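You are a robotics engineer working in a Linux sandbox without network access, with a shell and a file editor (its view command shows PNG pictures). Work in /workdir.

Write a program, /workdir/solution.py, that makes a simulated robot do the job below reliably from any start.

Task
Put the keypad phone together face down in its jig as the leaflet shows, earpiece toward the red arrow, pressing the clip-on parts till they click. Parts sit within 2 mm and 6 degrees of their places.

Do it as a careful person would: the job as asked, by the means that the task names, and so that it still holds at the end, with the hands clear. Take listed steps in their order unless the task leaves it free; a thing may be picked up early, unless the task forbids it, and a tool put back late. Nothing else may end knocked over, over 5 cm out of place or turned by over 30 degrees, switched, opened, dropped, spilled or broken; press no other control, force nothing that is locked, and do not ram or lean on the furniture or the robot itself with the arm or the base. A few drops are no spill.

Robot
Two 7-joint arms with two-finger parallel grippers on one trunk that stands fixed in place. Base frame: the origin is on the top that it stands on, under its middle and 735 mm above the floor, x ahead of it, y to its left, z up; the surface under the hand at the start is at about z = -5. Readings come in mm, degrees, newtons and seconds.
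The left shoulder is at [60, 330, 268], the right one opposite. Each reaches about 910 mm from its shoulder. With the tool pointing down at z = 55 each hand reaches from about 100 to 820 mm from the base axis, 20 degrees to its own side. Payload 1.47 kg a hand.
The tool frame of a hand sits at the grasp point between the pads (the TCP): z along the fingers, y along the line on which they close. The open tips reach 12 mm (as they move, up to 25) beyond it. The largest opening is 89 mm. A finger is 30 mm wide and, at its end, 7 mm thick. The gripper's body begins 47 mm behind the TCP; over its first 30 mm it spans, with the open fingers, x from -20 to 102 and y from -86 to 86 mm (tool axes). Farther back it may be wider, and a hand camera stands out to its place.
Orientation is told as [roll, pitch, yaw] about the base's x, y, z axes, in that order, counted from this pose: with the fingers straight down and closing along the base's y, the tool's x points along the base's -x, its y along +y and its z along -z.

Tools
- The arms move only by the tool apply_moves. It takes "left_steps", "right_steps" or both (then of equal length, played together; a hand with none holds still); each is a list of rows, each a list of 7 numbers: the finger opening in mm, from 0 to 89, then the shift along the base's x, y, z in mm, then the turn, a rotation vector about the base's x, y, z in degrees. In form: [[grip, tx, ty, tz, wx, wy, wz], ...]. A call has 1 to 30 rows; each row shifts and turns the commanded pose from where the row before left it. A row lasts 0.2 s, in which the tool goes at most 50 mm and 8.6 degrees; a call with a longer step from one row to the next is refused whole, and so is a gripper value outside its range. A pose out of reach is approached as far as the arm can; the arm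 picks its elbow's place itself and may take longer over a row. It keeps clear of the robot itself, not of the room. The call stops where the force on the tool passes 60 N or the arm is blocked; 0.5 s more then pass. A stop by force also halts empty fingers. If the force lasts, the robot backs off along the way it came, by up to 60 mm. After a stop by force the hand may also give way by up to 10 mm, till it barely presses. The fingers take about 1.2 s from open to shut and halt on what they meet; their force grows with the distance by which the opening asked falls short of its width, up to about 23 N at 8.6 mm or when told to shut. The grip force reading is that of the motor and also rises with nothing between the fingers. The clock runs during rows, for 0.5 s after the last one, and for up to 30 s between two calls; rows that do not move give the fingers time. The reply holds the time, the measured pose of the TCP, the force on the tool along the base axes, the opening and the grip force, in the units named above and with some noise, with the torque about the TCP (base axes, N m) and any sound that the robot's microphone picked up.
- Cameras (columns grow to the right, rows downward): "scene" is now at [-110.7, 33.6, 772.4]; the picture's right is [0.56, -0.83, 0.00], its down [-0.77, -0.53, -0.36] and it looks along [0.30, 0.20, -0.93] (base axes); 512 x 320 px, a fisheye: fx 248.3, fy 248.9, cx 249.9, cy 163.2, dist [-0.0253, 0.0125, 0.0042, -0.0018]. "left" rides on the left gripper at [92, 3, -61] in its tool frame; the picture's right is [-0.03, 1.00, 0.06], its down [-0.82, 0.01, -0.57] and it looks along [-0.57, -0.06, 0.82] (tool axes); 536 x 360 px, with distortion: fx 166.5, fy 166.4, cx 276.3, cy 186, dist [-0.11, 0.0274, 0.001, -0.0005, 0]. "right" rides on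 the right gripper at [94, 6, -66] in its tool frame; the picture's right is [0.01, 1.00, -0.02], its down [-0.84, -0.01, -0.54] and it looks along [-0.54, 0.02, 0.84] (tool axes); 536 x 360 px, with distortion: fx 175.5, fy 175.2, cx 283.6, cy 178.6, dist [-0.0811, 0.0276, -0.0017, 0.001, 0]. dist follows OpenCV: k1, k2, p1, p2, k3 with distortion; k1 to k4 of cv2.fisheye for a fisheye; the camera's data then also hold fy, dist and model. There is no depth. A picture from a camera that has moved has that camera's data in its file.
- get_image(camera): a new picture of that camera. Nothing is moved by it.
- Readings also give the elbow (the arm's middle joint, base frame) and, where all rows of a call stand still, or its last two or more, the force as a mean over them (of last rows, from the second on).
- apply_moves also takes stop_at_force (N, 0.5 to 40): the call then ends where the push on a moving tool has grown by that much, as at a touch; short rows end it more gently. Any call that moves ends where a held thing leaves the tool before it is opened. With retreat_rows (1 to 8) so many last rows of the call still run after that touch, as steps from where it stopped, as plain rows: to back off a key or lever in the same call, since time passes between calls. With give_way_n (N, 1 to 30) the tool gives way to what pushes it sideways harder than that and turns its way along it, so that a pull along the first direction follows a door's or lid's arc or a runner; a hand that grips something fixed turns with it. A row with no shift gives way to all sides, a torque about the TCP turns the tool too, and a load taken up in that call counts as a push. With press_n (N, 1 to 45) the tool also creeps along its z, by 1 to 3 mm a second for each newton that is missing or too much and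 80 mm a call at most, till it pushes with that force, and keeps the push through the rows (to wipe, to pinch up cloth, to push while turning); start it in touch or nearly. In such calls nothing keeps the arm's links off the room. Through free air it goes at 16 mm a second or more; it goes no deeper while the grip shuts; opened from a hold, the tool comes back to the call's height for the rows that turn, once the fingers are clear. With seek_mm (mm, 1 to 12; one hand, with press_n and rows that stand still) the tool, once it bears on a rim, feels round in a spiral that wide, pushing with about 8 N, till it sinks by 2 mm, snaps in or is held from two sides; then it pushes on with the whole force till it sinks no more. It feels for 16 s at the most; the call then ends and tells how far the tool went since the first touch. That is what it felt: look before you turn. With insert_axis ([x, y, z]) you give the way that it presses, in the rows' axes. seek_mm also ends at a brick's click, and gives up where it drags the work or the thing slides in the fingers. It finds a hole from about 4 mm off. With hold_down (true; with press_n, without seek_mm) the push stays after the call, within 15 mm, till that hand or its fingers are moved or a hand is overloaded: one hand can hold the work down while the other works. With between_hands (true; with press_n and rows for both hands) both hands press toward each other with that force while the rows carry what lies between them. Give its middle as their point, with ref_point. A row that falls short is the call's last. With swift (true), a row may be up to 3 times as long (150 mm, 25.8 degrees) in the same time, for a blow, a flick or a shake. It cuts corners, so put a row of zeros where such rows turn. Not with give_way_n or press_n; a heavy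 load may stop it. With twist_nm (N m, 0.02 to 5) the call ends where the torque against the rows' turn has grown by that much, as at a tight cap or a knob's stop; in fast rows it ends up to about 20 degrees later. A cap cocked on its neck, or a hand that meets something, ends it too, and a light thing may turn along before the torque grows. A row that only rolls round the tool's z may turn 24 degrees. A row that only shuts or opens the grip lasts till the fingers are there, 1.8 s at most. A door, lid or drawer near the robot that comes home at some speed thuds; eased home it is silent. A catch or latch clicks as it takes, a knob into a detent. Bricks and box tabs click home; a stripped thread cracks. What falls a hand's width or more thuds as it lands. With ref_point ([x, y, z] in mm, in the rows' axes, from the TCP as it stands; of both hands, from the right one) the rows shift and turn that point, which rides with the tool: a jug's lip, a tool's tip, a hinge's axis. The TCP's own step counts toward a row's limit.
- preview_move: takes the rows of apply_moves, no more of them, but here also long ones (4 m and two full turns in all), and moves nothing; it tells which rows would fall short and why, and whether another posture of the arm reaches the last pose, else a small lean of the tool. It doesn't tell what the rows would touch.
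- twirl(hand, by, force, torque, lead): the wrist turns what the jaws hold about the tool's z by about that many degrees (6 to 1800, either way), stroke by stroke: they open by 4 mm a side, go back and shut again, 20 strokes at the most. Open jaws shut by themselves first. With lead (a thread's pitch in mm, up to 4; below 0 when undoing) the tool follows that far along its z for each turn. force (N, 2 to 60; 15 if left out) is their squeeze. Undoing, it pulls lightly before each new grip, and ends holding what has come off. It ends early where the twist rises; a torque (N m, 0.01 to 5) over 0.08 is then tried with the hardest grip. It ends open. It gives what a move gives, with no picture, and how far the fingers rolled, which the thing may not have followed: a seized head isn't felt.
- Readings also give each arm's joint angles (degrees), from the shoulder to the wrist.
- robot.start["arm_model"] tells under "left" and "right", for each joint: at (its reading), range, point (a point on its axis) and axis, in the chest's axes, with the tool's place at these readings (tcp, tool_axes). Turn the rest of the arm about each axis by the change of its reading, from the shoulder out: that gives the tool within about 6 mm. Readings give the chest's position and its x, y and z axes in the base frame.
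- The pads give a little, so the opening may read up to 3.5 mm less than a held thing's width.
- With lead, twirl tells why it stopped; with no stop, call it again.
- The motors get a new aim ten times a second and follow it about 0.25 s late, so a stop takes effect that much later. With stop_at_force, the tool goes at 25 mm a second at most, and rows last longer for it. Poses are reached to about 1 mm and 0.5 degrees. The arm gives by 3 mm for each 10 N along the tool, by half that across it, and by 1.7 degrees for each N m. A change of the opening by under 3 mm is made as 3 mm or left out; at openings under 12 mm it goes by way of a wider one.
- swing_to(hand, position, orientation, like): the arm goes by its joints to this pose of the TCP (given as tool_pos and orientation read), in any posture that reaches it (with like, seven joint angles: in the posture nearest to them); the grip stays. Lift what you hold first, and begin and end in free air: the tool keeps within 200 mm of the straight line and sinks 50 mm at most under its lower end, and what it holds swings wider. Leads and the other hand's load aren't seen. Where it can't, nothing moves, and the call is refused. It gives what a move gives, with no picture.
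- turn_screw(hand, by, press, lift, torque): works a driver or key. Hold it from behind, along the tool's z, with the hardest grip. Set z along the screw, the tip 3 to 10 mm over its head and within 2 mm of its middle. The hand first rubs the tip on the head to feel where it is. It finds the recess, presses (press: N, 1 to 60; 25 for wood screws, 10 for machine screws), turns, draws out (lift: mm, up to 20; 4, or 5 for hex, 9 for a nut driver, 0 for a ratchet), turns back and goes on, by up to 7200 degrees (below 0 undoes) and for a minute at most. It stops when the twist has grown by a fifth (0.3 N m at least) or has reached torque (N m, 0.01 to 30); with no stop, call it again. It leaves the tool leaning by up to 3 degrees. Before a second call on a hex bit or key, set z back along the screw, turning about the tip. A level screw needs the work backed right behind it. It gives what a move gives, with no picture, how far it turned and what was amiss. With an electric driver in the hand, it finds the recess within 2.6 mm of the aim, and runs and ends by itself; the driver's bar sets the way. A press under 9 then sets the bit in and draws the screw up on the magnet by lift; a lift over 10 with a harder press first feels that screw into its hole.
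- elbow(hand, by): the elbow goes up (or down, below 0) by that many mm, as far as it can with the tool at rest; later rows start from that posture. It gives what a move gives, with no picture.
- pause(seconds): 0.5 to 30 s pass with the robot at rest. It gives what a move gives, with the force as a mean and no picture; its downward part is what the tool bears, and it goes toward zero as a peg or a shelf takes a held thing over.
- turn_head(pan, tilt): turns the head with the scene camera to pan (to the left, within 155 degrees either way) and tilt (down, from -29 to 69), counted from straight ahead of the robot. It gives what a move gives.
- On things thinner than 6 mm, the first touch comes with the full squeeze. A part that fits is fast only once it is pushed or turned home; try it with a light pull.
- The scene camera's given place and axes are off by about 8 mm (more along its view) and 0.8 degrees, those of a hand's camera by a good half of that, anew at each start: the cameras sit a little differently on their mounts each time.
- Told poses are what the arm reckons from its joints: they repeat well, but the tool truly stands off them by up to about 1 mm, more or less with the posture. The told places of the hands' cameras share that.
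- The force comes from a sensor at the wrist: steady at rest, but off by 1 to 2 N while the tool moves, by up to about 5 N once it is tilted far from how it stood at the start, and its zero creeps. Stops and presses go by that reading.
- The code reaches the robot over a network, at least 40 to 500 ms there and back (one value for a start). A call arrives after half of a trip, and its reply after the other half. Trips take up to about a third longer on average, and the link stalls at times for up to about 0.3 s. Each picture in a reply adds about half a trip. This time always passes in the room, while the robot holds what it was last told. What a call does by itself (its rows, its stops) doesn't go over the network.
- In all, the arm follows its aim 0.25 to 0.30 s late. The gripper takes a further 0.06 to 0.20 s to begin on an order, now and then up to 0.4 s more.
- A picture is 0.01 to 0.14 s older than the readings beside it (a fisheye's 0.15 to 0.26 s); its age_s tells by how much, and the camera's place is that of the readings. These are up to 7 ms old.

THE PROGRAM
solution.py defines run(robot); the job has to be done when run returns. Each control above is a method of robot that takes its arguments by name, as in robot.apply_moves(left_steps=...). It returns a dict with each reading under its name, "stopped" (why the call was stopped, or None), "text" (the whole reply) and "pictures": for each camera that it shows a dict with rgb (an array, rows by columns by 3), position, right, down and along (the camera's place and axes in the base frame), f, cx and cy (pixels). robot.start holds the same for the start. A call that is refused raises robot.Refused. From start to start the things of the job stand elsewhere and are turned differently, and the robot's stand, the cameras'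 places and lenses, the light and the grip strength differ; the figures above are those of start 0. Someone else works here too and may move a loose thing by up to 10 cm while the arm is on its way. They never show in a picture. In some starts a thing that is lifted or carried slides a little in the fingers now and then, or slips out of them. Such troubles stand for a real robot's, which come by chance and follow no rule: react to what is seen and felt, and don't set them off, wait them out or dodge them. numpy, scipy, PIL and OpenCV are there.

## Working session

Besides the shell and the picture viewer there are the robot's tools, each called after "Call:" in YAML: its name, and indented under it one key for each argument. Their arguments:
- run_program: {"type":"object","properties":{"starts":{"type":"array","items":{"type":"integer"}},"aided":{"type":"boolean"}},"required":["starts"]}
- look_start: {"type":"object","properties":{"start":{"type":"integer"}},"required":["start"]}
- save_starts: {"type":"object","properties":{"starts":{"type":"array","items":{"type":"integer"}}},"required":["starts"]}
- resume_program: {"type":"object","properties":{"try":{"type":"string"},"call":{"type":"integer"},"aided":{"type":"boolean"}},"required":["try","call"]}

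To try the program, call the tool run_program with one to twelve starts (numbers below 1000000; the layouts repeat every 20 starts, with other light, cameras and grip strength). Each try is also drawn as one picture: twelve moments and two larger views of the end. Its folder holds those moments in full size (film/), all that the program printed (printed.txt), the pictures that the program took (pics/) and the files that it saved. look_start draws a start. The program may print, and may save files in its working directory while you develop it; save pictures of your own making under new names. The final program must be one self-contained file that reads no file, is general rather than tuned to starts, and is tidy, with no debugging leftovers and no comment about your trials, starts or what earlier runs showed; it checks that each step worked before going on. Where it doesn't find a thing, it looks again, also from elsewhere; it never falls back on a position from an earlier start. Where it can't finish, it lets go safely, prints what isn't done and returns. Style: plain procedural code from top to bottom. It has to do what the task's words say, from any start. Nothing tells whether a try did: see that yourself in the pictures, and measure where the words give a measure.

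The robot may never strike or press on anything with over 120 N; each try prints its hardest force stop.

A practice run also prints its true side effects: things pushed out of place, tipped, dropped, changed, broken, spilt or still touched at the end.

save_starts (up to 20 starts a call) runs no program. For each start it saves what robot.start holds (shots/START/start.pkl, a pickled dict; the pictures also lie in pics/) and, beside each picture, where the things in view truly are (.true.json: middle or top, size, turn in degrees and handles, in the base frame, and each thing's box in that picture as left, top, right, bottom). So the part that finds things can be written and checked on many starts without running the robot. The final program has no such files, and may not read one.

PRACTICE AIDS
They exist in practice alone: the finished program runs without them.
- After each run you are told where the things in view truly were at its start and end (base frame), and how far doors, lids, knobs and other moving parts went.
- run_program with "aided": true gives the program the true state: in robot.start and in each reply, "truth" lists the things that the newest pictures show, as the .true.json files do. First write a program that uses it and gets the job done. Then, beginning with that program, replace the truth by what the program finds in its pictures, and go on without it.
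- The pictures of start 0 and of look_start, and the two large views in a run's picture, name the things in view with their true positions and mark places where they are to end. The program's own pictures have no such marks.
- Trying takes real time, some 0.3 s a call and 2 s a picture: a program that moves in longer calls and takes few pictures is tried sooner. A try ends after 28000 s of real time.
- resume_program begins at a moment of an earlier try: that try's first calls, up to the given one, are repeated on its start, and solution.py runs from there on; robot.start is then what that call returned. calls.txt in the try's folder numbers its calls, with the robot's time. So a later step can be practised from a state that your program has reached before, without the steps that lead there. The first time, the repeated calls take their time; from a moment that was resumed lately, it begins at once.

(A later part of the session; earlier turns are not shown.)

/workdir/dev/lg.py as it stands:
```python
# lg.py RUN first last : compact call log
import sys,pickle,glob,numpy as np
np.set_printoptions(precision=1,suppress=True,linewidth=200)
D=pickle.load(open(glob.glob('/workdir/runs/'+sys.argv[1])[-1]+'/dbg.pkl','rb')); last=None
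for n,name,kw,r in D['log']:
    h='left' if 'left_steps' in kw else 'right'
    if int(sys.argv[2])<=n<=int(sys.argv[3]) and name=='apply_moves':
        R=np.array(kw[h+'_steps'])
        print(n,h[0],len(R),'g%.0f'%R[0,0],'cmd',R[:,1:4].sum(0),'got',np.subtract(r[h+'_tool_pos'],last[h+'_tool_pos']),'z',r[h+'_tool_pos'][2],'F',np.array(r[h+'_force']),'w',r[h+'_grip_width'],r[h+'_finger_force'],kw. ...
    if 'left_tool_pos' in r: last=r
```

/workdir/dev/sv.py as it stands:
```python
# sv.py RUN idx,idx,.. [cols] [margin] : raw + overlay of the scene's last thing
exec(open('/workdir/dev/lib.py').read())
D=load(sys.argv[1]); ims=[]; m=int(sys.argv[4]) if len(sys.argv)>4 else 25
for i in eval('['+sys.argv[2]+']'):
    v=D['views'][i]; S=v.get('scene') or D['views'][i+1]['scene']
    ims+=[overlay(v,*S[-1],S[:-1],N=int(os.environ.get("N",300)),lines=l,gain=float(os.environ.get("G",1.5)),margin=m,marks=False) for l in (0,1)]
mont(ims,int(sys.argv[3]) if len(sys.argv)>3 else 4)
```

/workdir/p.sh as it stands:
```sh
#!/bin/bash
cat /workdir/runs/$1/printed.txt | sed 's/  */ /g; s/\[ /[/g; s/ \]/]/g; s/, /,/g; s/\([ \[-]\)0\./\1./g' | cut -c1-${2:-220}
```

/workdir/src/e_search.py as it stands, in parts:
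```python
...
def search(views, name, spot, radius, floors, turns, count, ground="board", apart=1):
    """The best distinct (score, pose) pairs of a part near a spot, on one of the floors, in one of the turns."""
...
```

Call:
run_program:
  starts: [418,416,406,411,402,407]

```text
start 418: the program ran to its end; ended at 1304 s after 827 calls; force stops 0; side effects: none; picture: runs/049_start418/film.png
truly, at the start (base frame, mm): front shell middle [350.0, 62.0, 13.0], turned 90.0 degrees; display middle [293.0, 158.0, 11.0], turned -98.0 degrees; keypad middle [368.0, 155.0, 11.0], turned -87.0 degrees; round menu key middle [295.0, 229.0, 11.0], turned -92.0 degrees; green call key middle [350.0, 227.0, 11.0], turned -92.0 degrees; red call key middle [405.0, 225.0, 11.0], turned -92.0 degrees; earpiece middle [430.0, 154.0, 10.0], turned 73.0 degrees; green circuit board middle [322.0, -164.0, 9.0], turned -88.0 degrees; camera middle [443.0, -156.0, 10.0], turned -92.0 degrees; ringer speaker middle [448.0, -227.0, 10.0], turned 59.0 degrees; rear frame middle [329.0, -158.0, 15.0], turned 95.0 degrees; small battery middle [452.0, -311.0, 10.0], turned -175.0 degrees; orange back cover middle [312.0, -331.0, 12.0], turned 88.0 degrees; phone jig middle [366.0, -49.0, 9.0], turned -92.0 degrees; keypad phone parts board middle [371.0, -49.0, 3.0], turned -92.0 degrees; keypad phone leaflet middle [640.0, -57.0, 115.0], turned -92.0 degrees
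truly, at the end (base frame, mm): front shell middle [367.0, -49.0, 21.0], turned -92.0 degrees; rear frame middle [367.0, -49.0, 26.0], turned -92.0 degrees; orange back cover middle [367.0, -49.0, 32.0], turned -92.0 degrees; label feeder middle [321.0, 738.0, 27.0], turned -130.0 degrees
                                                                                                                                                                                                                                                                                                                                                                                                                                                                                                                                                                                                                                                                                                                                                                                                                                                                                                                                                                                                                                                                                                                                                                                                                                                                                                                                                                                                                                                                                                                                                                                                                                                                                                                                                                                                                                                                                                                                                                                                                                                                                                                                                                                          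                                                                                                                                                                                                                                                                                                                                                                              real 1551 cpu 116 views 124

start 416: the program ran to its end; ended at 1623 s after 890 calls; force stops 0; side effects: none; picture: runs/049_start416/film.png
truly, at the start (base frame, mm): front shell middle [277.0, 105.0, 12.0], turned -93.0 degrees; display middle [225.0, 227.0, 10.0], turned -179.0 degrees; keypad middle [303.0, 208.0, 10.0], turned -87.0 degrees; round menu key middle [231.0, 282.0, 10.0], turned -92.0 degrees; green call key middle [286.0, 280.0, 10.0], turned -92.0 degrees; red call key middle [341.0, 278.0, 10.0], turned -92.0 degrees; earpiece middle [368.0, 203.0, 9.0], turned 87.0 degrees; green circuit board middle [255.0, -103.0, 9.0], turned 88.0 degrees; camera middle [375.0, -102.0, 10.0], turned 109.0 degrees; ringer speaker middle [380.0, -173.0, 9.0], turned -86.0 degrees; rear frame middle [250.0, -282.0, 13.0], turned 89.0 degrees; small battery middle [376.0, -260.0, 10.0], turned 161.0 degrees; orange back cover middle [275.0, -199.0, 11.0], turned 90.0 degrees; keypad phone leaflet middle [574.0, -6.0, 116.0], turned -92.0 degrees; phone jig middle [301.0, 4.0, 8.0], turned -92.0 degrees; keypad phone parts board middle [306.0, 4.0, 2.0], turned -92.0 degrees
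truly, at the end (base frame, mm): front shell middle [300.0, 5.0, 20.0], turned -92.0 degrees; camera middle [345.0, 3.0, 28.0], turned 88.0 degrees; ringer speaker middle [258.0, 6.0, 27.0], turned -92.0 degrees; rear frame middle [300.0, 5.0, 26.0], turned -92.0 degrees; small battery middle [302.0, 4.0, 31.0], turned -92.0 degrees; orange back cover middle [300.0, 5.0, 32.0], turned -92.0 degrees
                                                                                                                                                                                                                                                                                                                                                                                                                                                                                                                                                                                                                                                                                                                                                                                                                                                                                                                                                                                                                                                                                                                                                                                                                                                                                                                                                                                                                                                                                                                                                                                                                                                                                                                                                                                                                                                                                                                                                                                                                                                                           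                                                                                                                                                                                                                                                                                                                                                                                                                                                                                              real 1723 cpu 68 views 127

start 406: the program ran to its end; ended at 1170 s after 777 calls; force stops 0; side effects: none; picture: runs/049_start406/film.png
truly, at the start (base frame, mm): front shell middle [264.0, 106.0, 12.0], turned 96.0 degrees; display middle [220.0, 196.0, 10.0], turned 20.0 degrees; keypad middle [299.0, 190.0, 10.0], turned -80.0 degrees; round menu key middle [218.0, 255.0, 10.0], turned -85.0 degrees; green call key middle [273.0, 259.0, 10.0], turned -85.0 degrees; red call key middle [328.0, 264.0, 10.0], turned -85.0 degrees; earpiece middle [365.0, 197.0, 9.0], turned -97.0 degrees; green circuit board middle [289.0, -128.0, 8.0], turned -81.0 degrees; camera middle [410.0, -110.0, 10.0], turned -85.0 degrees; ringer speaker middle [424.0, -175.0, 9.0], turned -74.0 degrees; rear frame middle [298.0, -215.0, 13.0], turned -99.0 degrees; small battery middle [437.0, -266.0, 10.0], turned 29.0 degrees; orange back cover middle [306.0, -303.0, 11.0], turned 95.0 degrees; keypad phone leaflet middle [599.0, -10.0, 116.0], turned -87.0 degrees; phone jig middle [321.0, -12.0, 8.0], turned -85.0 degrees; keypad phone parts board middle [326.0, -12.0, 2.0], turned -85.0 degrees
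truly, at the end (base frame, mm): front shell middle [322.0, -13.0, 20.0], turned -85.0 degrees; green circuit board middle [322.0, -13.0, 24.0], turned -85.0 degrees; camera middle [367.0, -9.0, 28.0], turned -84.0 degrees; ringer speaker middle [280.0, -17.0, 27.0], turned -85.0 degrees; rear frame middle [322.0, -13.0, 26.0], turned -85.0 degrees; small battery middle [324.0, -13.0, 31.0], turned -85.0 degrees; orange back cover middle [322.0, -13.0, 32.0], turned -85.0 degrees
                                                                                                                                                                                                                                                                                                                                                                                                                                                                                                                                                                                                                                                                                                                                                                                                                                                                                                                                                                                                                                                                                                                                                                                                                                                                                                                                                                                                                                                                                                                                                                                                                                                                                                                                                                                                                                                                                                                                                                                        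                                                                                                                                                                                                                                                                                                                                                                                                                                                                                                                                                                                 real 1302 cpu 54 views 111

start 411: the program ran to its end; ended at 1195 s after 736 calls; force stops 0; side effects: none; picture: runs/049_start411/film.png
truly, at the start (base frame, mm): front shell middle [308.0, 104.0, 14.0], turned 101.0 degrees; display middle [259.0, 186.0, 12.0], turned -75.0 degrees; keypad middle [322.0, 187.0, 12.0], turned -83.0 degrees; round menu key middle [245.0, 256.0, 12.0], turned -88.0 degrees; green call key middle [300.0, 258.0, 12.0], turned -88.0 degrees; red call key middle [355.0, 259.0, 12.0], turned -88.0 degrees; earpiece middle [385.0, 189.0, 11.0], turned 77.0 degrees; green circuit board middle [298.0, -129.0, 10.0], turned -92.0 degrees; camera middle [416.0, -122.0, 11.0], turned -113.0 degrees; ringer speaker middle [427.0, -191.0, 11.0], turned -83.0 degrees; rear frame middle [289.0, -216.0, 15.0], turned 91.0 degrees; small battery middle [427.0, -274.0, 11.0], turned -11.0 degrees; orange back cover middle [297.0, -308.0, 12.0], turned 96.0 degrees; keypad phone leaflet middle [606.0, -8.0, 115.0], turned -88.0 degrees; phone jig middle [333.0, -16.0, 10.0], turned -88.0 degrees; keypad phone parts board middle [338.0, -16.0, 4.0], turned -88.0 degrees
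truly, at the end (base frame, mm): front shell middle [334.0, -16.0, 22.0], turned -88.0 degrees; green circuit board middle [334.0, -16.0, 26.0], turned -88.0 degrees; camera middle [379.0, -14.0, 29.0], turned -88.0 degrees; ringer speaker middle [292.0, -17.0, 29.0], turned -89.0 degrees; rear frame middle [334.0, -16.0, 27.0], turned -88.0 degrees; small battery middle [336.0, -16.0, 32.0], turned -88.0 degrees; orange back cover middle [334.0, -16.0, 33.0], turned -88.0 degrees
                                                                                                                                                                                                                                                                                                                                                                                                                                                                                                                                                                                                                                                                                                                                                                                                                                                                                                                                                                                                                                                                                                                                                                                                                                                                                                                                                                                                                                                                                                                                                                                                                                                                                                                                                                                                                                                                                                                                                                                       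                                                                                                                                                                                                                                                                                                                                                                                                                                                                                                                                                                                   real 1484 cpu 53 views 98

start 402: the program ran to its end; ended at 1232 s after 723 calls; force stops 0; side effects: none; picture: runs/049_start402/film.png
truly, at the start (base frame, mm): front shell middle [280.0, 120.0, 13.0], turned 98.0 degrees; display middle [234.0, 200.0, 12.0], turned 90.0 degrees; keypad middle [298.0, 221.0, 12.0], turned -79.0 degrees; round menu key middle [216.0, 284.0, 12.0], turned -84.0 degrees; green call key middle [271.0, 290.0, 12.0], turned -84.0 degrees; red call key middle [325.0, 296.0, 12.0], turned -84.0 degrees; earpiece middle [362.0, 226.0, 11.0], turned 114.0 degrees; green circuit board middle [296.0, -98.0, 10.0], turned -102.0 degrees; camera middle [414.0, -78.0, 11.0], turned 107.0 degrees; ringer speaker middle [434.0, -145.0, 11.0], turned -76.0 degrees; rear frame middle [318.0, -185.0, 14.0], turned 102.0 degrees; small battery middle [443.0, -235.0, 11.0], turned -167.0 degrees; orange back cover middle [317.0, -272.0, 12.0], turned 96.0 degrees; keypad phone leaflet middle [598.0, 69.0, 121.0], turned -84.0 degrees; phone jig middle [325.0, 19.0, 9.0], turned -84.0 degrees; keypad phone parts board middle [330.0, 20.0, 3.0], turned -84.0 degrees
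truly, at the end (base frame, mm): front shell middle [325.0, 19.0, 21.0], turned -83.0 degrees; earpiece middle [380.0, 25.0, 21.0], turned 97.0 degrees; green circuit board middle [326.0, 19.0, 26.0], turned -83.0 degrees; camera middle [370.0, 25.0, 29.0], turned 97.0 degrees; ringer speaker middle [284.0, 14.0, 29.0], turned -84.0 degrees; rear frame middle [325.0, 19.0, 27.0], turned -83.0 degrees; small battery middle [327.0, 19.0, 32.0], turned -83.0 degrees; orange back cover middle [325.0, 19.0, 33.0], turned -83.0 degrees
                                                                                                                                                                                                                                                                                                                                                                                                                                                                                                                                                                                                                                                                                                                                                                                                                                                                                                                                                                                                                                                                                                                                                                                                                                                                                                                                                                                                                                                                                                                                                                                                                                                                                                                                                                                                                                                                                                                                     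                                                                                                                                                                                                                                                                                                                                                                                                                                                                                                                                                                                                                                    real 1301 cpu 56 views 108

start 407: the program ran to its end; ended at 1185 s after 809 calls; force stops 0; side effects: none; picture: runs/049_start407/film.png
truly, at the start (base frame, mm): front shell middle [261.0, 136.0, 17.0], turned 86.0 degrees; display middle [215.0, 213.0, 15.0], turned -98.0 degrees; keypad middle [290.0, 211.0, 15.0], turned -87.0 degrees; round menu key middle [217.0, 284.0, 15.0], turned -92.0 degrees; green call key middle [272.0, 283.0, 15.0], turned -92.0 degrees; red call key middle [327.0, 281.0, 15.0], turned -92.0 degrees; earpiece middle [355.0, 211.0, 14.0], turned 99.0 degrees; green circuit board middle [248.0, -100.0, 13.0], turned 69.0 degrees; camera middle [362.0, -100.0, 14.0], turned 87.0 degrees; ringer speaker middle [370.0, -176.0, 14.0], turned -102.0 degrees; rear frame middle [252.0, -188.0, 18.0], turned 90.0 degrees; small battery middle [366.0, -258.0, 14.0], turned -34.0 degrees; orange back cover middle [248.0, -279.0, 16.0], turned 85.0 degrees; keypad phone leaflet middle [561.0, -2.0, 119.0], turned -92.0 degrees; phone jig middle [288.0, 7.0, 13.0], turned -92.0 degrees; keypad phone parts board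 middle [293.0, 7.0, 7.0], turned -92.0 degrees
truly, at the end (base frame, mm): front shell middle [289.0, 7.0, 25.0], turned -92.0 degrees; rear frame middle [289.0, 7.0, 30.0], turned -91.0 degrees; orange back cover middle [289.0, 7.0, 36.0], turned -91.0 degrees
                                                                                                                                                                                                                                                                                                                                                                                                                                                                                                                                                                                                                                                                                                                                                                                                                                                                                                                                                                                                                                                                                                                                                                                                                                                                                                                                                                                                                                                                                                                                                                                                                                                                                                                                                                                                                                                                                                                                                                                                                                                                                                                                                                                                                 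                                                                                                                                                                                                                                                                                                                                                        real 1323 cpu 50 views 108
```

```bash
cd /workdir; cat dev/ev.py | head -20; python3 dev/ev.py '049*' 30 | cut -c1-200
```

```text
# ev.py RUN : calls that were stopped or fell short
import sys,pickle,glob,numpy as np
np.set_printoptions(precision=0,suppress=True,linewidth=200)
for d in sorted(glob.glob('/workdir/runs/'+sys.argv[1])):
  D=pickle.load(open(d+'/dbg.pkl','rb')); k=0
  for n,name,kw,r in D['log']:
    h='left' if 'left_steps' in kw else 'right'
    if name=='apply_moves' and ('out of reach' in r['text'] or (r['stopped'] and 'as much as was asked' not in r['text'])):
        k+=1
        if k>int(sys.argv[2] if len(sys.argv)>2 else 6): break
        R=np.array(kw[h+'_steps']); why=[l for l in r['text'].split('\n') if 'out of reach' in l]
        print(d[-8:],n,h[0],len(R),'cmd',R[:,1:].sum(0),'at',np.array(r[h+'_tool_pos']),np.array(r[h+'_orientation']),'j',np.array(r[h+'_joint angles']),'e',np.array(r[h+'_elbow']),(why[0].split('can: ')[1] if why else r['stopped'])[:150])
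start416 550 l 10 cmd [-29. 104.  14.  -0.   0. -20.] at [357. -41.  55.] [   0.   -0. -173.] j [ 46.  17.   5. 127.  -2.  36.  60.] e [150. 230. 533.] stopped in row 6 (left hand): the held thing lef
start416 749 r 22 cmd [-73. 265.  22.  -0.   0. 106.] at [310. -20.  61.] [ -0.   0. -12.] j [  33.    5.   18.  143.   -3.   33. -115.] e [ 113. -277.  556.] stopped in row 20 (right hand): the held 
```

```bash
cd /workdir && for s in 418 416 406 411 402 407; do echo "--- $s"; ./p.sh 049_start$s 190 | grep -v -E "near|check (left|right)|sits|SOUND|locate|grip|sight|dab|pat|press|==|straighten|calib|find_jig" | cut -c1-200; echo "dabs $(grep -c dab runs/049_start$s/printed.txt) grips $(grep -c ' grip' runs/049_start$s/printed.txt) snaps $(grep -c SOUND runs/049_start$s/printed.txt)"; done
```

```text
--- 418
[38 v7] per view [-.46 -.12 .1] [.17 -.21 .02] [.05 .08 -.02] [.1 .08 -.02] [-.2 -.07 -.04] [.2 -.08 -.06] [.16 .02 -.01]
[76 v18] per view [.1 -.01 -.07] [-.19 .21 -.03] [-. -.05 .02] [.04 -. -.02] [-.04 .09 .16] [-.04 .1 .02] [.01 .08 -.]
[113 v27] survey front s .85,red cal .95,green c .89,round m .96,keypad .93,display .94,earpiec .92,circuit .46,ringer .97,camera .94,rear fr .89,battery .98,back co .89,
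[113 v27] unclear circuit board
[513 v81] survey circuit .58,
[513 v81] unclear circuit board
[527 v85] lay out rear frame left cost 26 width 56 depth 10.7 tilt 10
[540 v85] set down rear frame [-141. 100.] pitch 4 cost (63,38)
circuit board: the circuit board is nowhere to be seen
[568 v91] survey circuit .89,
[582 v95] seat round menu key .67 gap 89
[582 v95] seat green call key .65 gap 72
The phone is put together.
 real 1551 cpu 116 views 124
dabs 37 grips 15 snaps 5
--- 416
[27 v1] cal .76 [302.3 3.7 11.5 -92.5 .4]
[43 v7] per view [.25 .17 .11] [-.02 -.03 .09] [-.03 .22 -.05] [-.12 .04 -.08] [-.02 -.14 -.07] [-. .13 -.] [-.02 -.08 .02]
[75 v15] cal .63 [261.6 9.9 11.9 -91.8 .7]
[77 v16] cal .69 [297.6 9.9 11.9 -91.8 .7]
[85 v18] per view [-.1 -.06 -.02] [.3 .12 .02] [-.04 .05 -.07] [-.02 .1 .13] [.07 -.01 -.05]
[91 v21] survey front s .93,red cal .98,green c .98,round m .96,keypad .97,display .85,earpiec .94,circuit .95,ringer .97,camera .96,rear fr .95,battery .98,back co .93,
camera: stopped in row 6 (left hand): the held thing left the tool; the commanded pose is now the measured one
[557 v80] check failed left jig .68 [-.9 -.1 -.7 -.1]
[573 v87] lay out camera left cost 23 width 12 depth 5.0 tilt 0
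[588 v87] set down camera [-97. 100.] pitch 0 cost (17,0)
[662 v96] check failed left jig .69 [-.2 -.9 -.1 .5]
battery: stopped in row 20 (right hand): the held thing left the tool; the commanded pose is now the measured one
[769 v114] lay out battery right cost 20 width 58 depth 6.2 tilt 0
[775 v114] set down battery [-150. 100.] pitch 0 cost (28,0)
The phone is put together.
 real 1723 cpu 68 views 127
dabs 17 grips 17 snaps 5
--- 406
[43 v7] per view [-.39 .01 -.06] [-.03 -.26 -.08] [-.01 .15 -.05] [.12 -.09 -.06] [-.13 -.08 -.02] [.13 -.17 -.14] [.04 .15 .08]
[87 v18] per view [.01 -.11 -.06] [.05 .08 -.03] [-.08 . .04] [-.08 .28 -.07] [.06 .04 .08] [.17 .02 .04] [-.05 . .02]
[93 v21] survey front s .82,red cal .97,green c .90,round m .96,keypad .90,display .93,earpiec .92,circuit .91,ringer .98,camera .97,rear fr .83,battery .98,back co .91,
earpiece: the fingers didn't close on the earpiece
[405 v65] lay out earpiece left cost 14 width 7 depth 4.8 tilt 5
[411 v65] set down earpiece [-182. 100.] pitch 45 cost (11,0)
earpiece: the fingers didn't close on the earpiece
The phone is put together.
 real 1302 cpu 54 views 111
dabs 16 grips 16 snaps 5
--- 411
[43 v7] per view [.05 -.03 .12] [.45 -.2 .18] [.06 .32 .02] [-.03 .07 .02] [-.1 -. -.04] [.24 .22 -.05] [-.09 -.08 .01]
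[84 v18] per view [.07 -.06 -.03] [-.09 .02 .] [.12 .02 .04] [-.04 -.08 .01] [.12 .03 .22] [-.27 -.06 .02] [.1 .09 -.12]
[90 v21] survey front s .89,red cal .97,green c .97,round m .95,keypad .96,display .83,earpiec .91,circuit .94,ringer .99,camera .94,rear fr .94,battery .98,back co .94,
The phone is put together.
 real 1484 cpu 53 views 98
dabs 42 grips 14 snaps 5
--- 402
[40 v7] per view [-.03 -.02 .11] [.05 -.23 .06] [-.04 .52 -.14] [-.01 .13 -.01] [-.04 -.2 -.07] [.13 -.03 -.12] [-.03 .35 .05]
[78 v18] per view [.19 -.19 -.07] [-.27 .09 -.04] [-.04 -. .03] [-.03 .03 .] [.22 .01 .1] [-.31 .02 .1] [-.06 .07 .04]
[84 v21] survey front s .85,red cal .97,green c .93,round m .96,keypad .93,display .84,earpiec .93,circuit .84,ringer .99,camera .91,rear fr .94,battery .99,back co .95,
[381 v65] seat green call key .64 gap 220
[426 v70] lay out circuit board left cost 10 width 50 depth 4 tilt 0
[432 v70] set down circuit board [113. -44.] pitch 0 cost (-9,-20)
[451 v74] seat round menu key .69 gap 87
[451 v74] seat green call key .62 gap 70
[451 v74] seat red call key .67 gap 105
The phone is put together.
 real 1301 cpu 56 views 108
dabs 19 grips 15 snaps 5
--- 407
[43 v7] per view [-.03 -.02 .09] [-.01 -.07 .07] [-.06 .15 -.04] [-.05 .21 -.02] [.03 -.22 -.04] [.16 .11 -.15] [-.02 .13 .02]
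[85 v18] per view [-.05 .1 -.03] [.34 -.06 -.03] [.01 .2 -.01] [.09 -.31 .04] [-.16 -.15 .16] [.06 -.04 .04] [-.34 .14 .03]
[94 v21] survey front s .89,red cal .98,green c .92,round m .97,keypad .92,display .95,earpiec .93,circuit .80,ringer .97,camera .89,rear fr .93,battery .98,back co .92,
[170 v33] lay out red call key left cost 8 width 12 depth 4.3 tilt 1
[176 v33] set down red call key [-95. 100.] pitch -11 cost (16,0)
[422 v63] seat keypad .5 gap 182
The phone is put together.
 real 1323 cpu 50 views 108
dabs 19 grips 15 snaps 5
```

View /workdir/runs/049_start418/film.png

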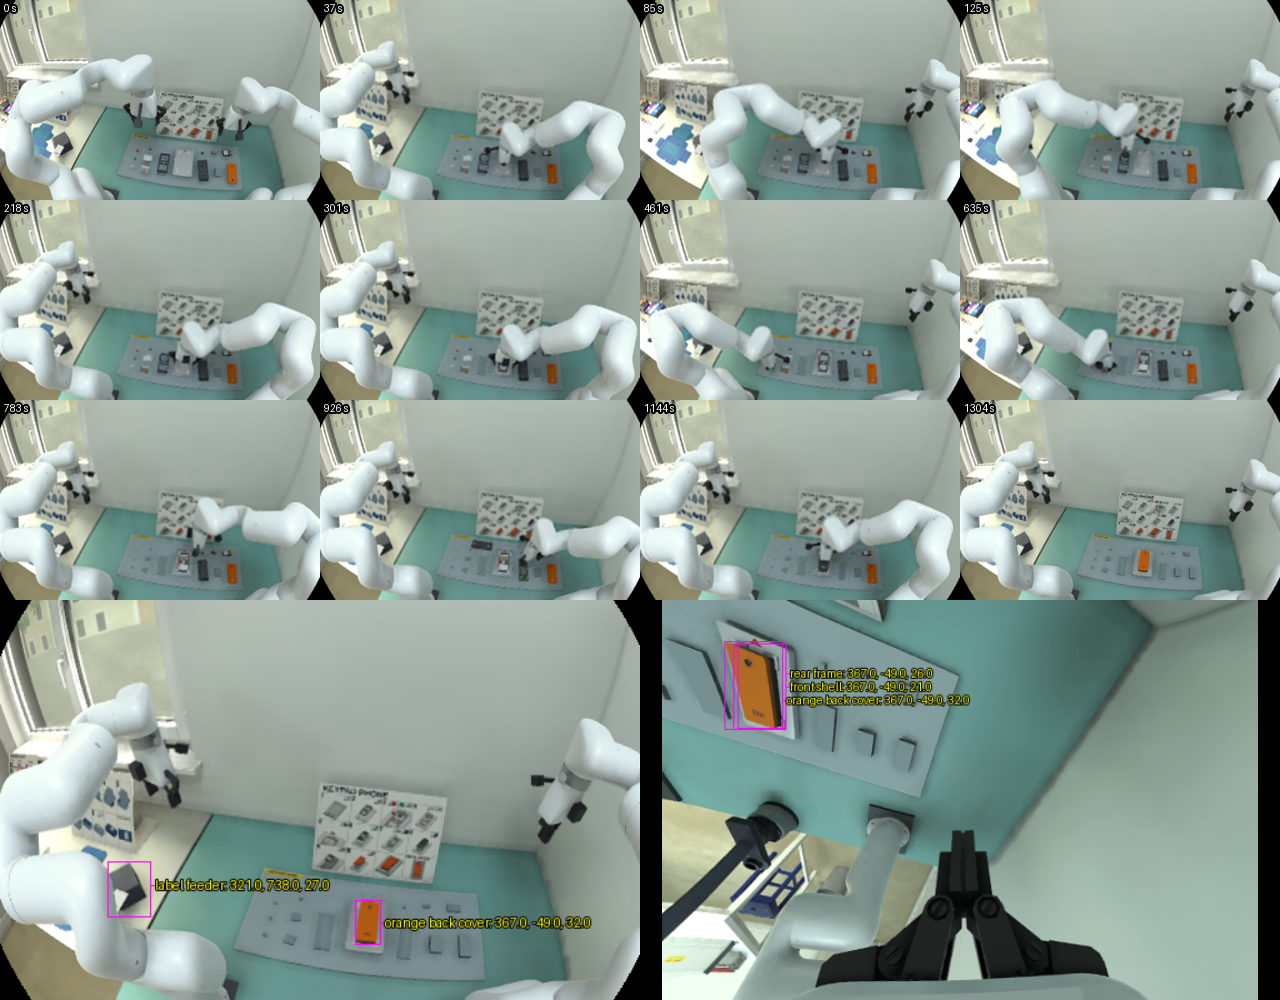

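```bash
cd /workdir && sec(){ ./p.sh $1 150 | awk -v a="== $2" 'index($0,a){f=1;print;next} /==/{f=0} f' | grep -v -E "near|SOUND"; }; sec 049_start406 earpiece; sec 049_start402 circuit | head -12; sec 049_start407 "red call" | head -8; sec 049_start407 keypad; python3 dev/sum.py '049_start41[18]' 220 150
```

```text
[358 v57] == earpiece
[369 v59] check left jig .95 [-1.1 1. -.1 .3]
[376 v61] locate earpiece left .92 [364.8 196.7 10.3 83.7 1.7] foot 9.1 
[386 v61] grip left .0 [-.5 .8 1.5] 7.0
earpiece: the fingers didn't close on the earpiece
[398 v63] check left jig .95 [.2 .2 .1 .]
[405 v65] locate earpiece left .88 [362.3 184.7 5.3 -101.1 45.] foot 4.84 .7 
[405 v65] lay out earpiece left cost 14 width 7 depth 4.8 tilt 5
[411 v65] grip left 7.2 [.3 . 1.4] 1.0
[411 v65] set down earpiece [-182. 100.] pitch 45 cost (11,0)
[423 v65] straighten left -12 56 -> [-38. 48.] [-.1 .1 -.3] 
[433 v67] check right jig .93 [.7 -.7 -.2 -.3]
[440 v69] locate earpiece right .92 [405.5 173.3 1.7 -84.9 5.6] foot .53 
[446 v69] grip right .0 [.7 .8 2.5] 5.0
earpiece: the fingers didn't close on the earpiece
[455 v71] check right jig .93 [.3 . -.2 .]
[462 v73] locate earpiece right .92 [404.5 176.2 .7 -85.9 5.3] foot -.22 
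[468 v73] grip right 16.0 [-.4 -.3 -.2] .0
[474 v74] sight jig .80 [-.5 -. .3 .] held [-. .1 . -. . -.] [.74 .7] 
[476 v74] dab [. .] [.4 -.1 2. .2] 6.5
[484 v76] locate earpiece right .92 [375.8 -8.8 19. -86.7 4.2] foot 17.79 jig .87 [-. -.2 .1 .1]
[484 v76] sits? [.06 -.19 . . . -1.]
[488 v76] pat [-.4 -.1 -.3]
[418 v68] == circuit board
[426 v70] locate circuit board left .81 [294.2 -98. 11.6 -102.4 .5] foot 8.81 
[426 v70] lay out circuit board left cost 10 width 50 depth 4 tilt 0
[432 v70] grip left 49.9 [.2 .4 -.1] 1.0
[432 v70] set down circuit board [113. -44.] pitch 0 cost (-9,-20)
[445 v72] check left jig .95 [-.1 -.2 .2 -.]
[451 v74] locate circuit board left .83 [294.8 -98. 11.8 -83.5 .4] foot 8.89 
[451 v74] seat round menu key .69 gap 87
[451 v74] seat green call key .62 gap 70
[451 v74] seat red call key .67 gap 105
[459 v74] grip left 49.9 [.6 .5 .2] .0
[463 v75] sight jig .90 [-. -.1 .2 -.] held [-.3 -.7 .4 -.8 -.3 -.2] [.79 .79] 
[133 v28] == red call key
[145 v30] locate red call key left .91 [328.9 280.8 14.8 -90.8 .9] foot 6.86 
[153 v30] grip left 12.0 [-.3 .2 .1] .0
[157 v31] sight jig .94 [-.7 -.2 .1 -.] held [-.4 -. .1 -. -.1 -.] [.6 .89] SLID [-2.5 .1 -1. .4 -3.5 -.] 
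[159 v31] dab [. .] [-.2 .6 .7 -.3] .5
[170 v33] locate red call key left .94 [286.5 22.4 24.9 -92.1 11.5] foot 16.29 jig .91 [.8 .7 .7 -.]
[170 v33] sits? [1.73 .02 .29 1.25 -11.48 -1.28]
[170 v33] lay out red call key left cost 8 width 12 depth 4.3 tilt 1
[338 v52] == keypad
[350 v52] straighten left 47 26 -> [2. 1.] [.1 .1 -.4] 
[356 v54] check left jig .96 [.8 .9 .2 .8]
[362 v56] locate keypad left .95 [289.8 210.3 15.5 -86.1 .8] foot 6.87 
[376 v56] grip left 46.0 [.1 .1 .3] 1.0
[380 v57] sight jig .96 [-. -.1 -.4 .] held [.1 . -. -.1 -. -.] [.14 .2] 
[382 v57] dab [. .] [-.7 .7 2.7 .1] 2.1
[384 v57] dab [. .] [. .3 2.6 .1] 2.1
[392 v59] locate keypad left .91 [257.1 6.6 26.5 -90.2 3.6] foot 18.03 jig .95 [-.2 -. .3 -.2]
[392 v59] sits? [.5 1.36 2.03 2.93 -2.1 .98]
[396 v59] pat [-.9 -.2 -.2]
049_start411 
728 v97 parkin: <real 1484 cpu 53 views 98> 
049_start418 
461 v69 circui: survey(circuit .58) <unclear circuit board> c L.81 lay(26 56 10.7 10) g setdown(4 cost (63, 38)) <circuit board: the circuit board is  ... 7 gap 89> <seat green call key .65 gap 72> g s(.93 .81) d.1 R.84 p-.2 
822 v123 parkin: <real 1551 cpu 116 views 124> 
```

```bash
cd /workdir && python3 dev/lg.py 049_start406 377 388 170; echo; python3 dev/lg.py 049_start406 441 447 170; echo; python3 dev/lg.py 049_start406 463 468 170; N=300 G=1.3 python3 dev/sv.py 049_start406 60,61,68,69,72,73 6 12
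```

```text
377 l 2 g21 cmd [ 0.   0.  14.9] got [-0.2  0.2 14.6] z 70.3 F [0.5 0.7 0.2] w 20.5 0.1  
378 l 3 g21 cmd [-8.5  2.4  0. ] got [-7.6  2.4  0. ] z 70.3 F [0.4 0.8 0.3] w 20.5 0.0  
379 l 4 g21 cmd [ -0.4   0.1 -21.3] got [ -0.7   0.  -21.1] z 49.2 F [0.1 0.9 0.4] w 20.5 0.0  
380 l 7 g21 cmd [  0.   -0.  -15.6] got [ -0.1  -0.2 -15.6] z 33.6 F [0.3 0.9 0.5] w 20.5 0.0 4 
381 l 2 g21 cmd [-0.2  0.4  3.3] got [-0.4  0.1  3.4] z 37.0 F [0.1 1.  0.3] w 20.5 0.1  
382 l 2 g21 cmd [ 0.  0. -3.] got [-0.4  0.5 -3.2] z 33.8 F [0.2 0.8 0.5] w 20.5 0.0 4 
383 l 2 g21 cmd [0.1 0.2 3.3] got [-0.3  0.2  3.4] z 37.2 F [0.2 0.9 0.2] w 20.5 0.0  
384 l 2 g21 cmd [ 0.  0. -3.] got [ 0.5 -0.3 -2.7] z 34.5 F [0.3 0.8 0.3] w 20.5 0.0 4 
385 l 1 g5 cmd [0. 0. 0.] got [ 0.4 -0.2  1.5] z 36.0 F [-1.1  1.6  6.6] w 0.0 10.2  
386 l 2 g5 cmd [0. 0. 0.] got [ 0.  -0.1 -0.1] z 35.9 F [-1.3  1.6  6.3] w 0.0 22.1  
387 l 1 g6 cmd [0. 0. 0.] got [0.5 0.4 0. ] z 35.9 F [1.  1.2 6. ] w 0.0 0.2  
388 l 3 g6 cmd [ 0.   0.  13.6] got [-0.8  0.  11.4] z 47.3 F [0.3 0.9 0.3] w 6.8 0.0  

441 r 2 g21 cmd [ 0.   0.  14.9] got [-0.1 -0.4 15.6] z 72.0 F [-0.4 -0.5 -0.1] w 20.9 0.0  
442 r 3 g21 cmd [ 9.5 -0.   0. ] got [ 9.9  0.3 -0.4] z 71.6 F [-0.3 -0.5  0. ] w 20.9 0.0  
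443 r 5 g21 cmd [  0.    0.  -30.4] got [ -0.4  -0.1 -29.9] z 41.7 F [-0.3 -0.3  0.2] w 20.9 0.0  
444 r 7 g21 cmd [ -0.   -0.  -15.6] got [  0.4  -0.1 -16.3] z 25.4 F [ 0.  -0.3  0.3] w 20.9 0.1 4 
445 r 1 g5 cmd [0. 0. 0.] got [-0.1  1.4  2.7] z 28.1 F [-0.1  0.6  2.8] w 2.7 0.9  
446 r 2 g5 cmd [0. 0. 0.] got [ 0.4 -0.7 -0.3] z 27.8 F [-0.6 -1.2  4.4] w 0.0 22.2  
447 r 1 g6 cmd [0. 0. 0.] got [-0.4 -0.4  0.5] z 28.3 F [-0.2 -0.7  3.9] w 6.5 0.7  

463 r 2 g21 cmd [ 0.   0.  14.9] got [ 0.1  0.  15.4] z 71.2 F [-0.3 -0.3  0.1] w 21.3 0.0  
464 r 3 g21 cmd [8.3 2.7 0. ] got [ 7.9  2.6 -0.5] z 70.7 F [-0.4 -0.3 -0.2] w 21.3 0.0  
465 r 5 g21 cmd [  0.    0.  -30.4] got [  0.3  -0.2 -30. ] z 40.7 F [-0.2 -0.4  0. ] w 21.3 0.1  
466 r 7 g21 cmd [ -0.   -0.  -15.6] got [  0.    0.4 -15.7] z 25.0 F [-0.3 -0.4  0.1] w 21.3 0.1 4 
467 r 1 g5 cmd [0. 0. 0.] got [ 0.1  0.  -0.1] z 24.9 F [-0.1 -0.4  0.1] w 16.0 27.8  
468 r 2 g5 cmd [0. 0. 0.] got [-0.1  0.   0. ] z 24.9 F [-0.2 -0.2  0.1] w 16.0 28.2  
```

View /workdir/pics/a.png

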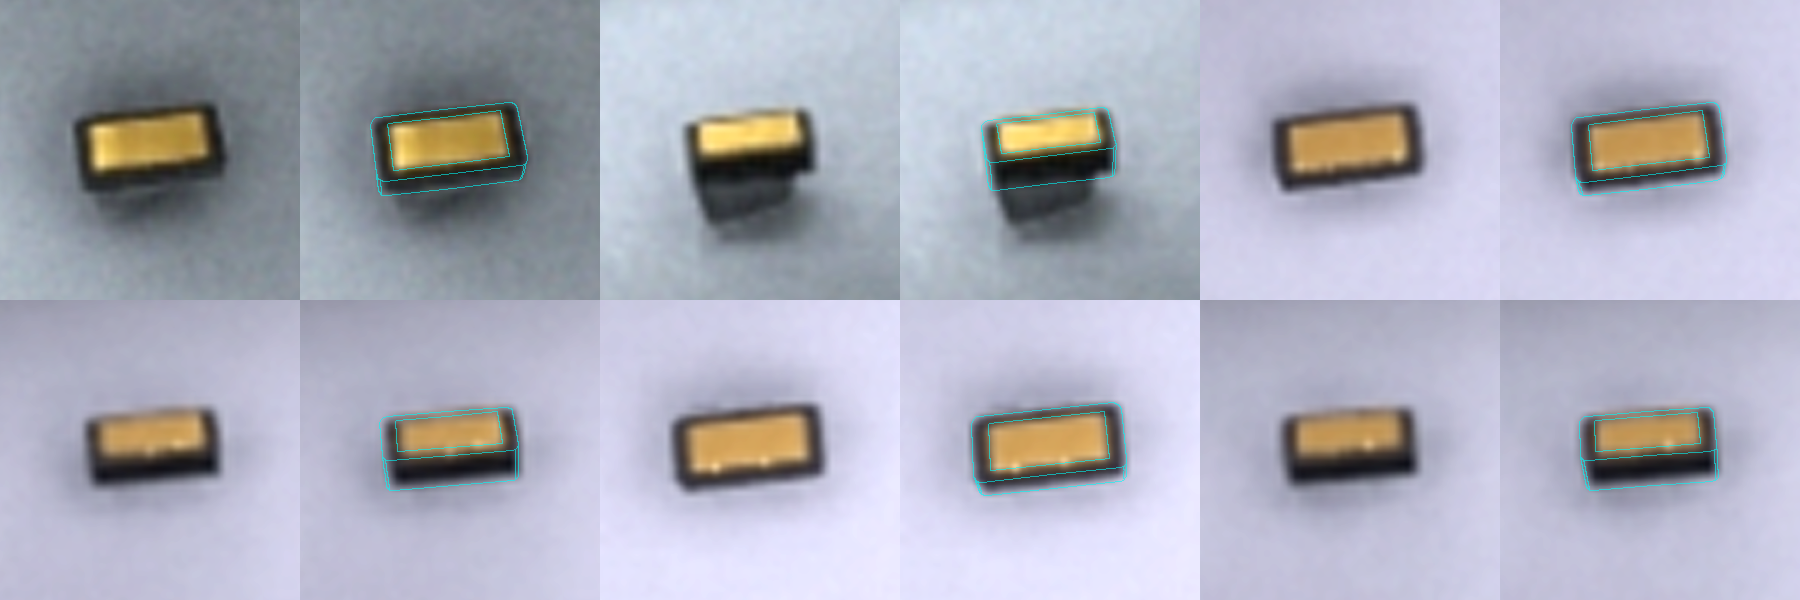

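```bash
cd /workdir && grep -n -A3 '"earpiece"' src/b_shapes.py | cut -c1-200; grep -n -A9 '"front shell"' src/b_shapes.py | cut -c1-160;  grep -n -A2 '"display"' src/b_shapes.py | cut -c1-160; python3 - <<'E'
import re,glob,collections,numpy as np
R=collections.defaultdict(list); E=[]
for f in sorted(glob.glob('runs/04[0-9]*/printed.txt')+glob.glob('runs/03[3-9]*/printed.txt')):
    seen=set(); t=open(f).read()
    for m in re.finditer(r'locate (.*?) (left|right) .* foot (\S+)',t):
        if m.group(1) not in seen: seen.add(m.group(1)); R[m.group(1)].append(float(m.group(3)))
    m=re.search(r'== earpiece(.*?)==',t,re.S)
    if m:
        s=m.group(1); g=re.search(r'grip \w+ (\S+) \[(.*?)\]',s); d=re.findall(r'dab \[.*?\] \[(.*?)\]',s); h=re.search(r'held \[(.*?)\]',s)
        if g and d: E.append(f"{f[-15:-12]} {g.group(1)} [{' '.join(g.group(2).split())}] dz {d[-1].split()[2]}"+(' SLID' if 'SLID' in s else ''))
for k,v in R.items():
    v=np.array(v); v=v[abs(v-8)<2.5]; print(k,len(v),v.mean().round(2),v.std().round(2),v.min(),v.max())
print('; '.join(E))
E
```

```text
95:    "earpiece": [solid("black", 0, 5.3, outline(16, 7, 0.8)), solid("gold", 5.6, 5.6, outline(12.3, 5))],
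96-    "circuit board": [
97-        solid("circuit", 0, 1.6, outline(50, 120, 3), holes=[circle(2.5, *post) for post in POSTS]),
98-        solid("metal", 1.6, 3.2, outline(36, 48, y=2.1)),
74:    "front shell": [
75-        solid("case", 0, 2, outline(56, 126, 5),
76-              holes=[outline(43, 35, y=28.1), outline(40, 33, y=-33.5), circle(8, y=-4),
77-                     outline(10, 9, x=-17.5, y=-4), outline(10, 9, x=17.5, y=-4)]),
78-        solid("ridge", 2, 4, outline(56, 126, 5), outline(19.8, 10.8, y=55),
79-              holes=[outline(52, 122, 3), outline(17.2, 8.2, y=55)]),
80-        solid("ridge", 2, 10.5, *(circle(1.7, *post) for post in POSTS))],
81-    "red call key": [solid("red", 0, 2.4, outline(9, 8, 1)), solid("red", 2.4, 7.7, outline(13, 12, 1))],
82-    "green call key": [solid("green", 0, 2.4, outline(9, 8, 1)), solid("green", 2.4, 7.7, outline(13, 12, 1))],
83-    "round menu key": [
90:    "display": [
91-        solid("black", 0, 2.4, outline(42, 34)),
92-        solid("metal", 2.4, 7.7, outline(45.8, 39.8, 0.5)),
circuit board 36 8.54 0.59 6.83 9.37
rear frame 33 8.26 0.66 7.4 10.03
back cover 32 8.55 0.29 7.9 9.29
keypad 31 7.78 0.32 6.87 8.31
front shell 32 8.34 0.39 7.83 10.15
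red call key 31 7.46 0.4 6.86 8.52
green call key 31 7.62 0.46 6.98 8.76
round menu key 30 7.86 0.38 7.27 8.62
display 32 7.86 0.42 7.04 9.42
earpiece 30 8.09 0.46 6.97 9.1
ringer speaker 30 7.89 0.5 6.59 9.05
camera 30 8.17 0.45 7.13 9.36
battery 30 8.35 0.32 7.65 9.09
t62 7.2 [-0.4 0.4 2.9] dz 0.2; t66 16.0 [0.1 -0. -0.2] dz 0.4; t67 15.9 [0.2 0.1 0.] dz 0.1; t71 16.0 [0.5 -0.4 -0.] dz -0.1; t73 16.0 [0.1 0.1 0.2] dz -0.1; t75 16.0 [-0.2 0.4 0.3] dz 0.2; 103 16.1 [0.1 0.5 -0.] dz 0.4; 108 16.0 [-0.1 -0.1 0.1] dz 0.4; 110 15.9 [0.8 0.3 -0.2] dz -0.2; 112 16.0 [-0.1 0.3 0.1] dz 0.4; 115 16.0 [-0.3 0.2 0.2] dz 0.2; 119 16.0 [0.6 -0.3 0.] dz 1.8; 200 16.1 [-0.3 -0. 0.1] dz -0.1; 201 16.1 [0.2 0.2 -0.1] dz 0.3; 204 16.1 [0.5 -0.2 0.5] dz 1.4; 217 16.0 [0.4 0.1 0.3] dz 0.3; 302 15.9 [0.7 -0. 0.2] dz 1.8; 305 16.1 [-0.4 -0.5 0.2] dz 0.8; 307 15.9 [-0.1 0.1 0.1] dz 0.3; 309 16.0 [0. -0. -0.3] dz 0.7; 313 16.1 [0.5 -0.2 0.] dz 1.1; 314 16.0 [-0.1 -0.2 0.] dz 1.7; 316 16.1 [-0.7 -0.5 0.3] dz -0.1; 318 16.0 [-0.2 -0.6 -0.1] dz 1.1; 402 15.9 [0.1 -0.3 0.1] dz 0.4; 406 0.0 [-0.5 0.8 1.5] dz 2.; 407 16.0 [0.9 0.5 0.1] dz 0.2; 411 16.0 [0.4 0.1 -0.2] dz 0.5; 416 16.0 [0.1 0.2 0.1] dz 3.2; 418 16.0 [0.3 0. 0.1] dz 0.2
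```

```bash
cd /workdir && python3 dev/sum.py '049_start41[18]' 260 60 | grep -E "049|d[0-9.]+ d[0-9.]+ d"; sec(){ ./p.sh $1 130 | awk -v a="== $2" 'index($0,a){f=1;print;next} /==/{f=0} f' | grep -v -E "near|SOUND"; }; for s in 411 418; do ./p.sh 049_start$s | awk '/==/{n=$4" "$5} /dab/{c[n]++} END{for(k in c) if(c[k]>2) print k, c[k]}'; done
```

```text
049_start411 
049_start418 
front shell 10
back cover 3
battery  18
front shell 12
keypad  13
```

```bash
cd /workdir && sec(){ ./p.sh $1 130 | awk -v a="== $2" 'index($0,a){f=1;print;next} /==/{f=0} f' | grep -v -E "near|SOUND" | sed 's/^\[[0-9]* v[0-9]*\] dab/d/' | awk '/^d /{printf "%s ",$0; next} {print}'; }; sec 049_start411 "front shell"; sec 049_start411 battery; sec 049_start418 "front shell"; sec 049_start418 keypad
```

```text
[90 v21] == front shell
[98 v23] check left jig .86 [-.2 .2 .3 -.]
[104 v25] locate front shell left .89 [308.8 103.8 13.9 101.1 .2] foot 7.83 
[110 v25] grip left 56.0 [-.3 .1 .5] 2.0
[114 v26] sight jig .87 [.2 .3 .1 .1] held [-.2 .2 . -.3 -.2 -.] [.84 .85] 
d [. .] [.4 .6 2.8 .1] .0 d [. -.1] [.8 .2 2.7 .1] .0 d [-.1 -.1] [-.5 .4 2.8 .1] .0 d [. -.2] [.3 -.7 3.2 -.2] .0 d [-.1 -.1] [-.3 .2 2.7 -.2] .0 d [. -.2] [-.2 -.6 2.4 -.2] .0 d [.2 -.1] [.1 -.4 3. .3] .0 d [-.9 -.2] [-.3 .3 2.7 -.2] .0 d [-.9 -.3] [-.5 -.2 2.6 -.2] .0 d [.8 -.2] [.7 -.1 .3 -.2] .0 [142 v28] locate front shell left .97 [332.6 -16. 22. -88.4 .2] foot 16.02 jig .87 [-.3 -. -.2 -.1]
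[142 v28] sits? [-.19 -.66 . -. . -.05]
[146 v28] pat [-.2 -.7 -.1]
[581 v84] == battery
[592 v86] locate battery right .96 [427.2 -274. 11.2 -10.2 1.1] foot 8.19 
[600 v86] grip right 38.0 [.7 .4 .3] 1.0
[604 v87] sight jig .88 [-.2 .6 .5 .1] held [-.1 -.1 .1 -.3 .2 .2] [.83 .83] 
d [. .] [-.9 .2 4.9 .1] 1.5 d [. .] [-.5 . 4.8 .1] 1.5 d [.2 .] [-. .1 4.6 .1] 1.5 d [.5 -.1] [1. .2 3.6 .1] 1.5 d [.3 -.3] [.6 -.1 4.3 .1] 1.5 d [-.1 -.5] [-.3 -.8 4.8 .1] 1.5 d [.1 .6] [-.1 .5 4.8 .1] 1.5 d [.2 -.4] [-.1 -.5 4.8 -.4] 1.5 d [.5 .6] [1.1 .7 4.1 .1] 1.5 d [.7 -.7] [.8 -.5 4. .1] 1.5 d [.4 .6] [-.1 .6 5. .1] 1.5 d [-1.1 -.5] [-1.3 -.6 4.4 .1] 1.5 [637 v89] locate battery right .77 [337.5 -15.5 35.2 -86.3 5.9] foot 32.15 jig .82 [-.2 .1 -.4 -.1]
[637 v89] sits? [-.39 1.79 3.25 5.94 -.28 1.35]
[643 v89] grip right 38.0 [-.5 .1 -.] 1.0
[647 v90] sight jig .89 [.3 -. .1 .] held [.1 -.2 .1 -.6 .2 .1] [.8 .79] 
d [. .] [.3 .1 5. .1] 1.5 d [-.3 .] [-.1 -. 5.8 .1] 1.5 d [-.6 .] [-.7 -.4 5.8 .1] 1.5 d [-.5 .4] [-1. .9 6. -.4] 1.5 d [-.4 .3] [-.9 .1 5.7 .1] 1.5 d [.5 -.4] [.6 -.5 1.7 .1] 1.5 [668 v92] locate battery right .78 [335.6 -15.5 34.1 -87.1 1.1] foot 30.76 jig .82 [-.5 -.1 .1 -.1]
[668 v92] sits? [-.01 -.37 1.86 -. . .66]
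[674 v92] pat [. -.1 1.2]
[683 v92] press 9 [-3.4 -2.9 24.3]
[685 v92] pat [. .5 .2]
[113 v27] == front shell
[117 v29] check right jig .96 [-.1 1.1 .3 .]
[126 v31] locate front shell right .85 [350.9 61.2 13.4 89.7 .2] foot 8.35 
[132 v31] grip right 56.1 [-.3 -.5 -.1] 1.0
[136 v32] sight jig .92 [-.2 -.5 .2 .1] held [.1 -. .2 .1 .2 -.] [.82 .83] 
d [. .] [-.4 -.1 2.4 -.2] .0 d [.3 .] [.6 -.3 1.9 -.2] .0 d [.1 .2] [-.5 -.1 2.9 .3] .0 d [.2 .2] [.2 .1 2.4 -.2] .0 d [-.1 .6] [.4 .9 2.7 -.2] .0 d [-.5 .5] [-.7 .4 2.3 .] .0 d [.9 .2] [.7 .5 2.9 .5] .0 d [. -.6] [-.2 -.7 2.8 .] .0 d [1.2 -.1] [1.2 -.5 2.2 .] .0 d [-.2 .6] [-.4 .4 2.5 -.1] .0 d [-1.2 -.3] [-1. .2 2.7 -.1] .0 d [1.2 .2] [1.4 .3 -.3 -.1] .0 [174 v34] locate front shell right .97 [365.9 -48.9 20.9 -91.7 .4] foot 16.28 jig .95 [-. .4 -.5 -.1]
[174 v34] sits? [-.44 -.83 . -. . .07]
[178 v34] pat [-.4 .6 .2]
[295 v51] == keypad
[303 v53] locate keypad left .94 [367.5 154.7 11.1 -86.8 .2] foot 7.43 
[313 v53] grip left 45.9 [.2 -.1 -.1] 1.0
[317 v54] sight jig .96 [. -.7 -.4 .1] held [-.1 1. -.3 .8 .3 .1] [.89 .89] 
d [. .] [-.6 .2 3.3 .1] 2.4 d [.2 .] [-.1 -.1 3.5 .1] 2.4 d [.5 .] [-.4 .1 3.6 .1] 2.4 d [.5 .] [.5 -.1 3.5 -.4] 2.4 d [.4 .5] [.4 .3 3.5 .1] 2.4 d [-.3 -.6] [-.7 -.6 3.5 .1] 2.4 d [.1 -.7] [.4 -1. 3.2 .1] 2.4 d [.1 -.7] [.4 -.8 3.4 -.3] 2.4 d [1.1 .1] [1.1 .2 3.5 -.4] 2.4 d [-.1 .8] [. .9 3.4 .2] 2.4 d [-1.2 .1] [-1.5 .2 3.3 .2] 2.4 d [-.2 -.6] [.1 -.5 3.2 -.3] 2.4 [349 v56] locate keypad left .91 [331.7 -47.7 21.1 -90.4 2.9] foot 17.67 jig .91 [.4 .2 .2 -.2]
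[349 v56] sits? [-1.18 -.11 1.67 .21 2.93 1.43]
[353 v56] pat [-.4 .1 1.7]
[360 v56] grip left 45.6 [-.7 . .5] 1.0
[362 v57] sight jig .96 [-.5 -.1 .2 .1] held [-.1 .1 -. .4 -.1 .] [.05 .05] 
d [. .] [-.4 . .9 -.2] .0 [372 v59] locate keypad left .89 [331.2 -48.6 19.9 -91.6 .1] foot 16.36 jig .94 [.4 .1 -. -.]
[372 v59] sits? [-.09 -.2 -. -. . .23]
[376 v59] pat [.5 -.5 .2]
```

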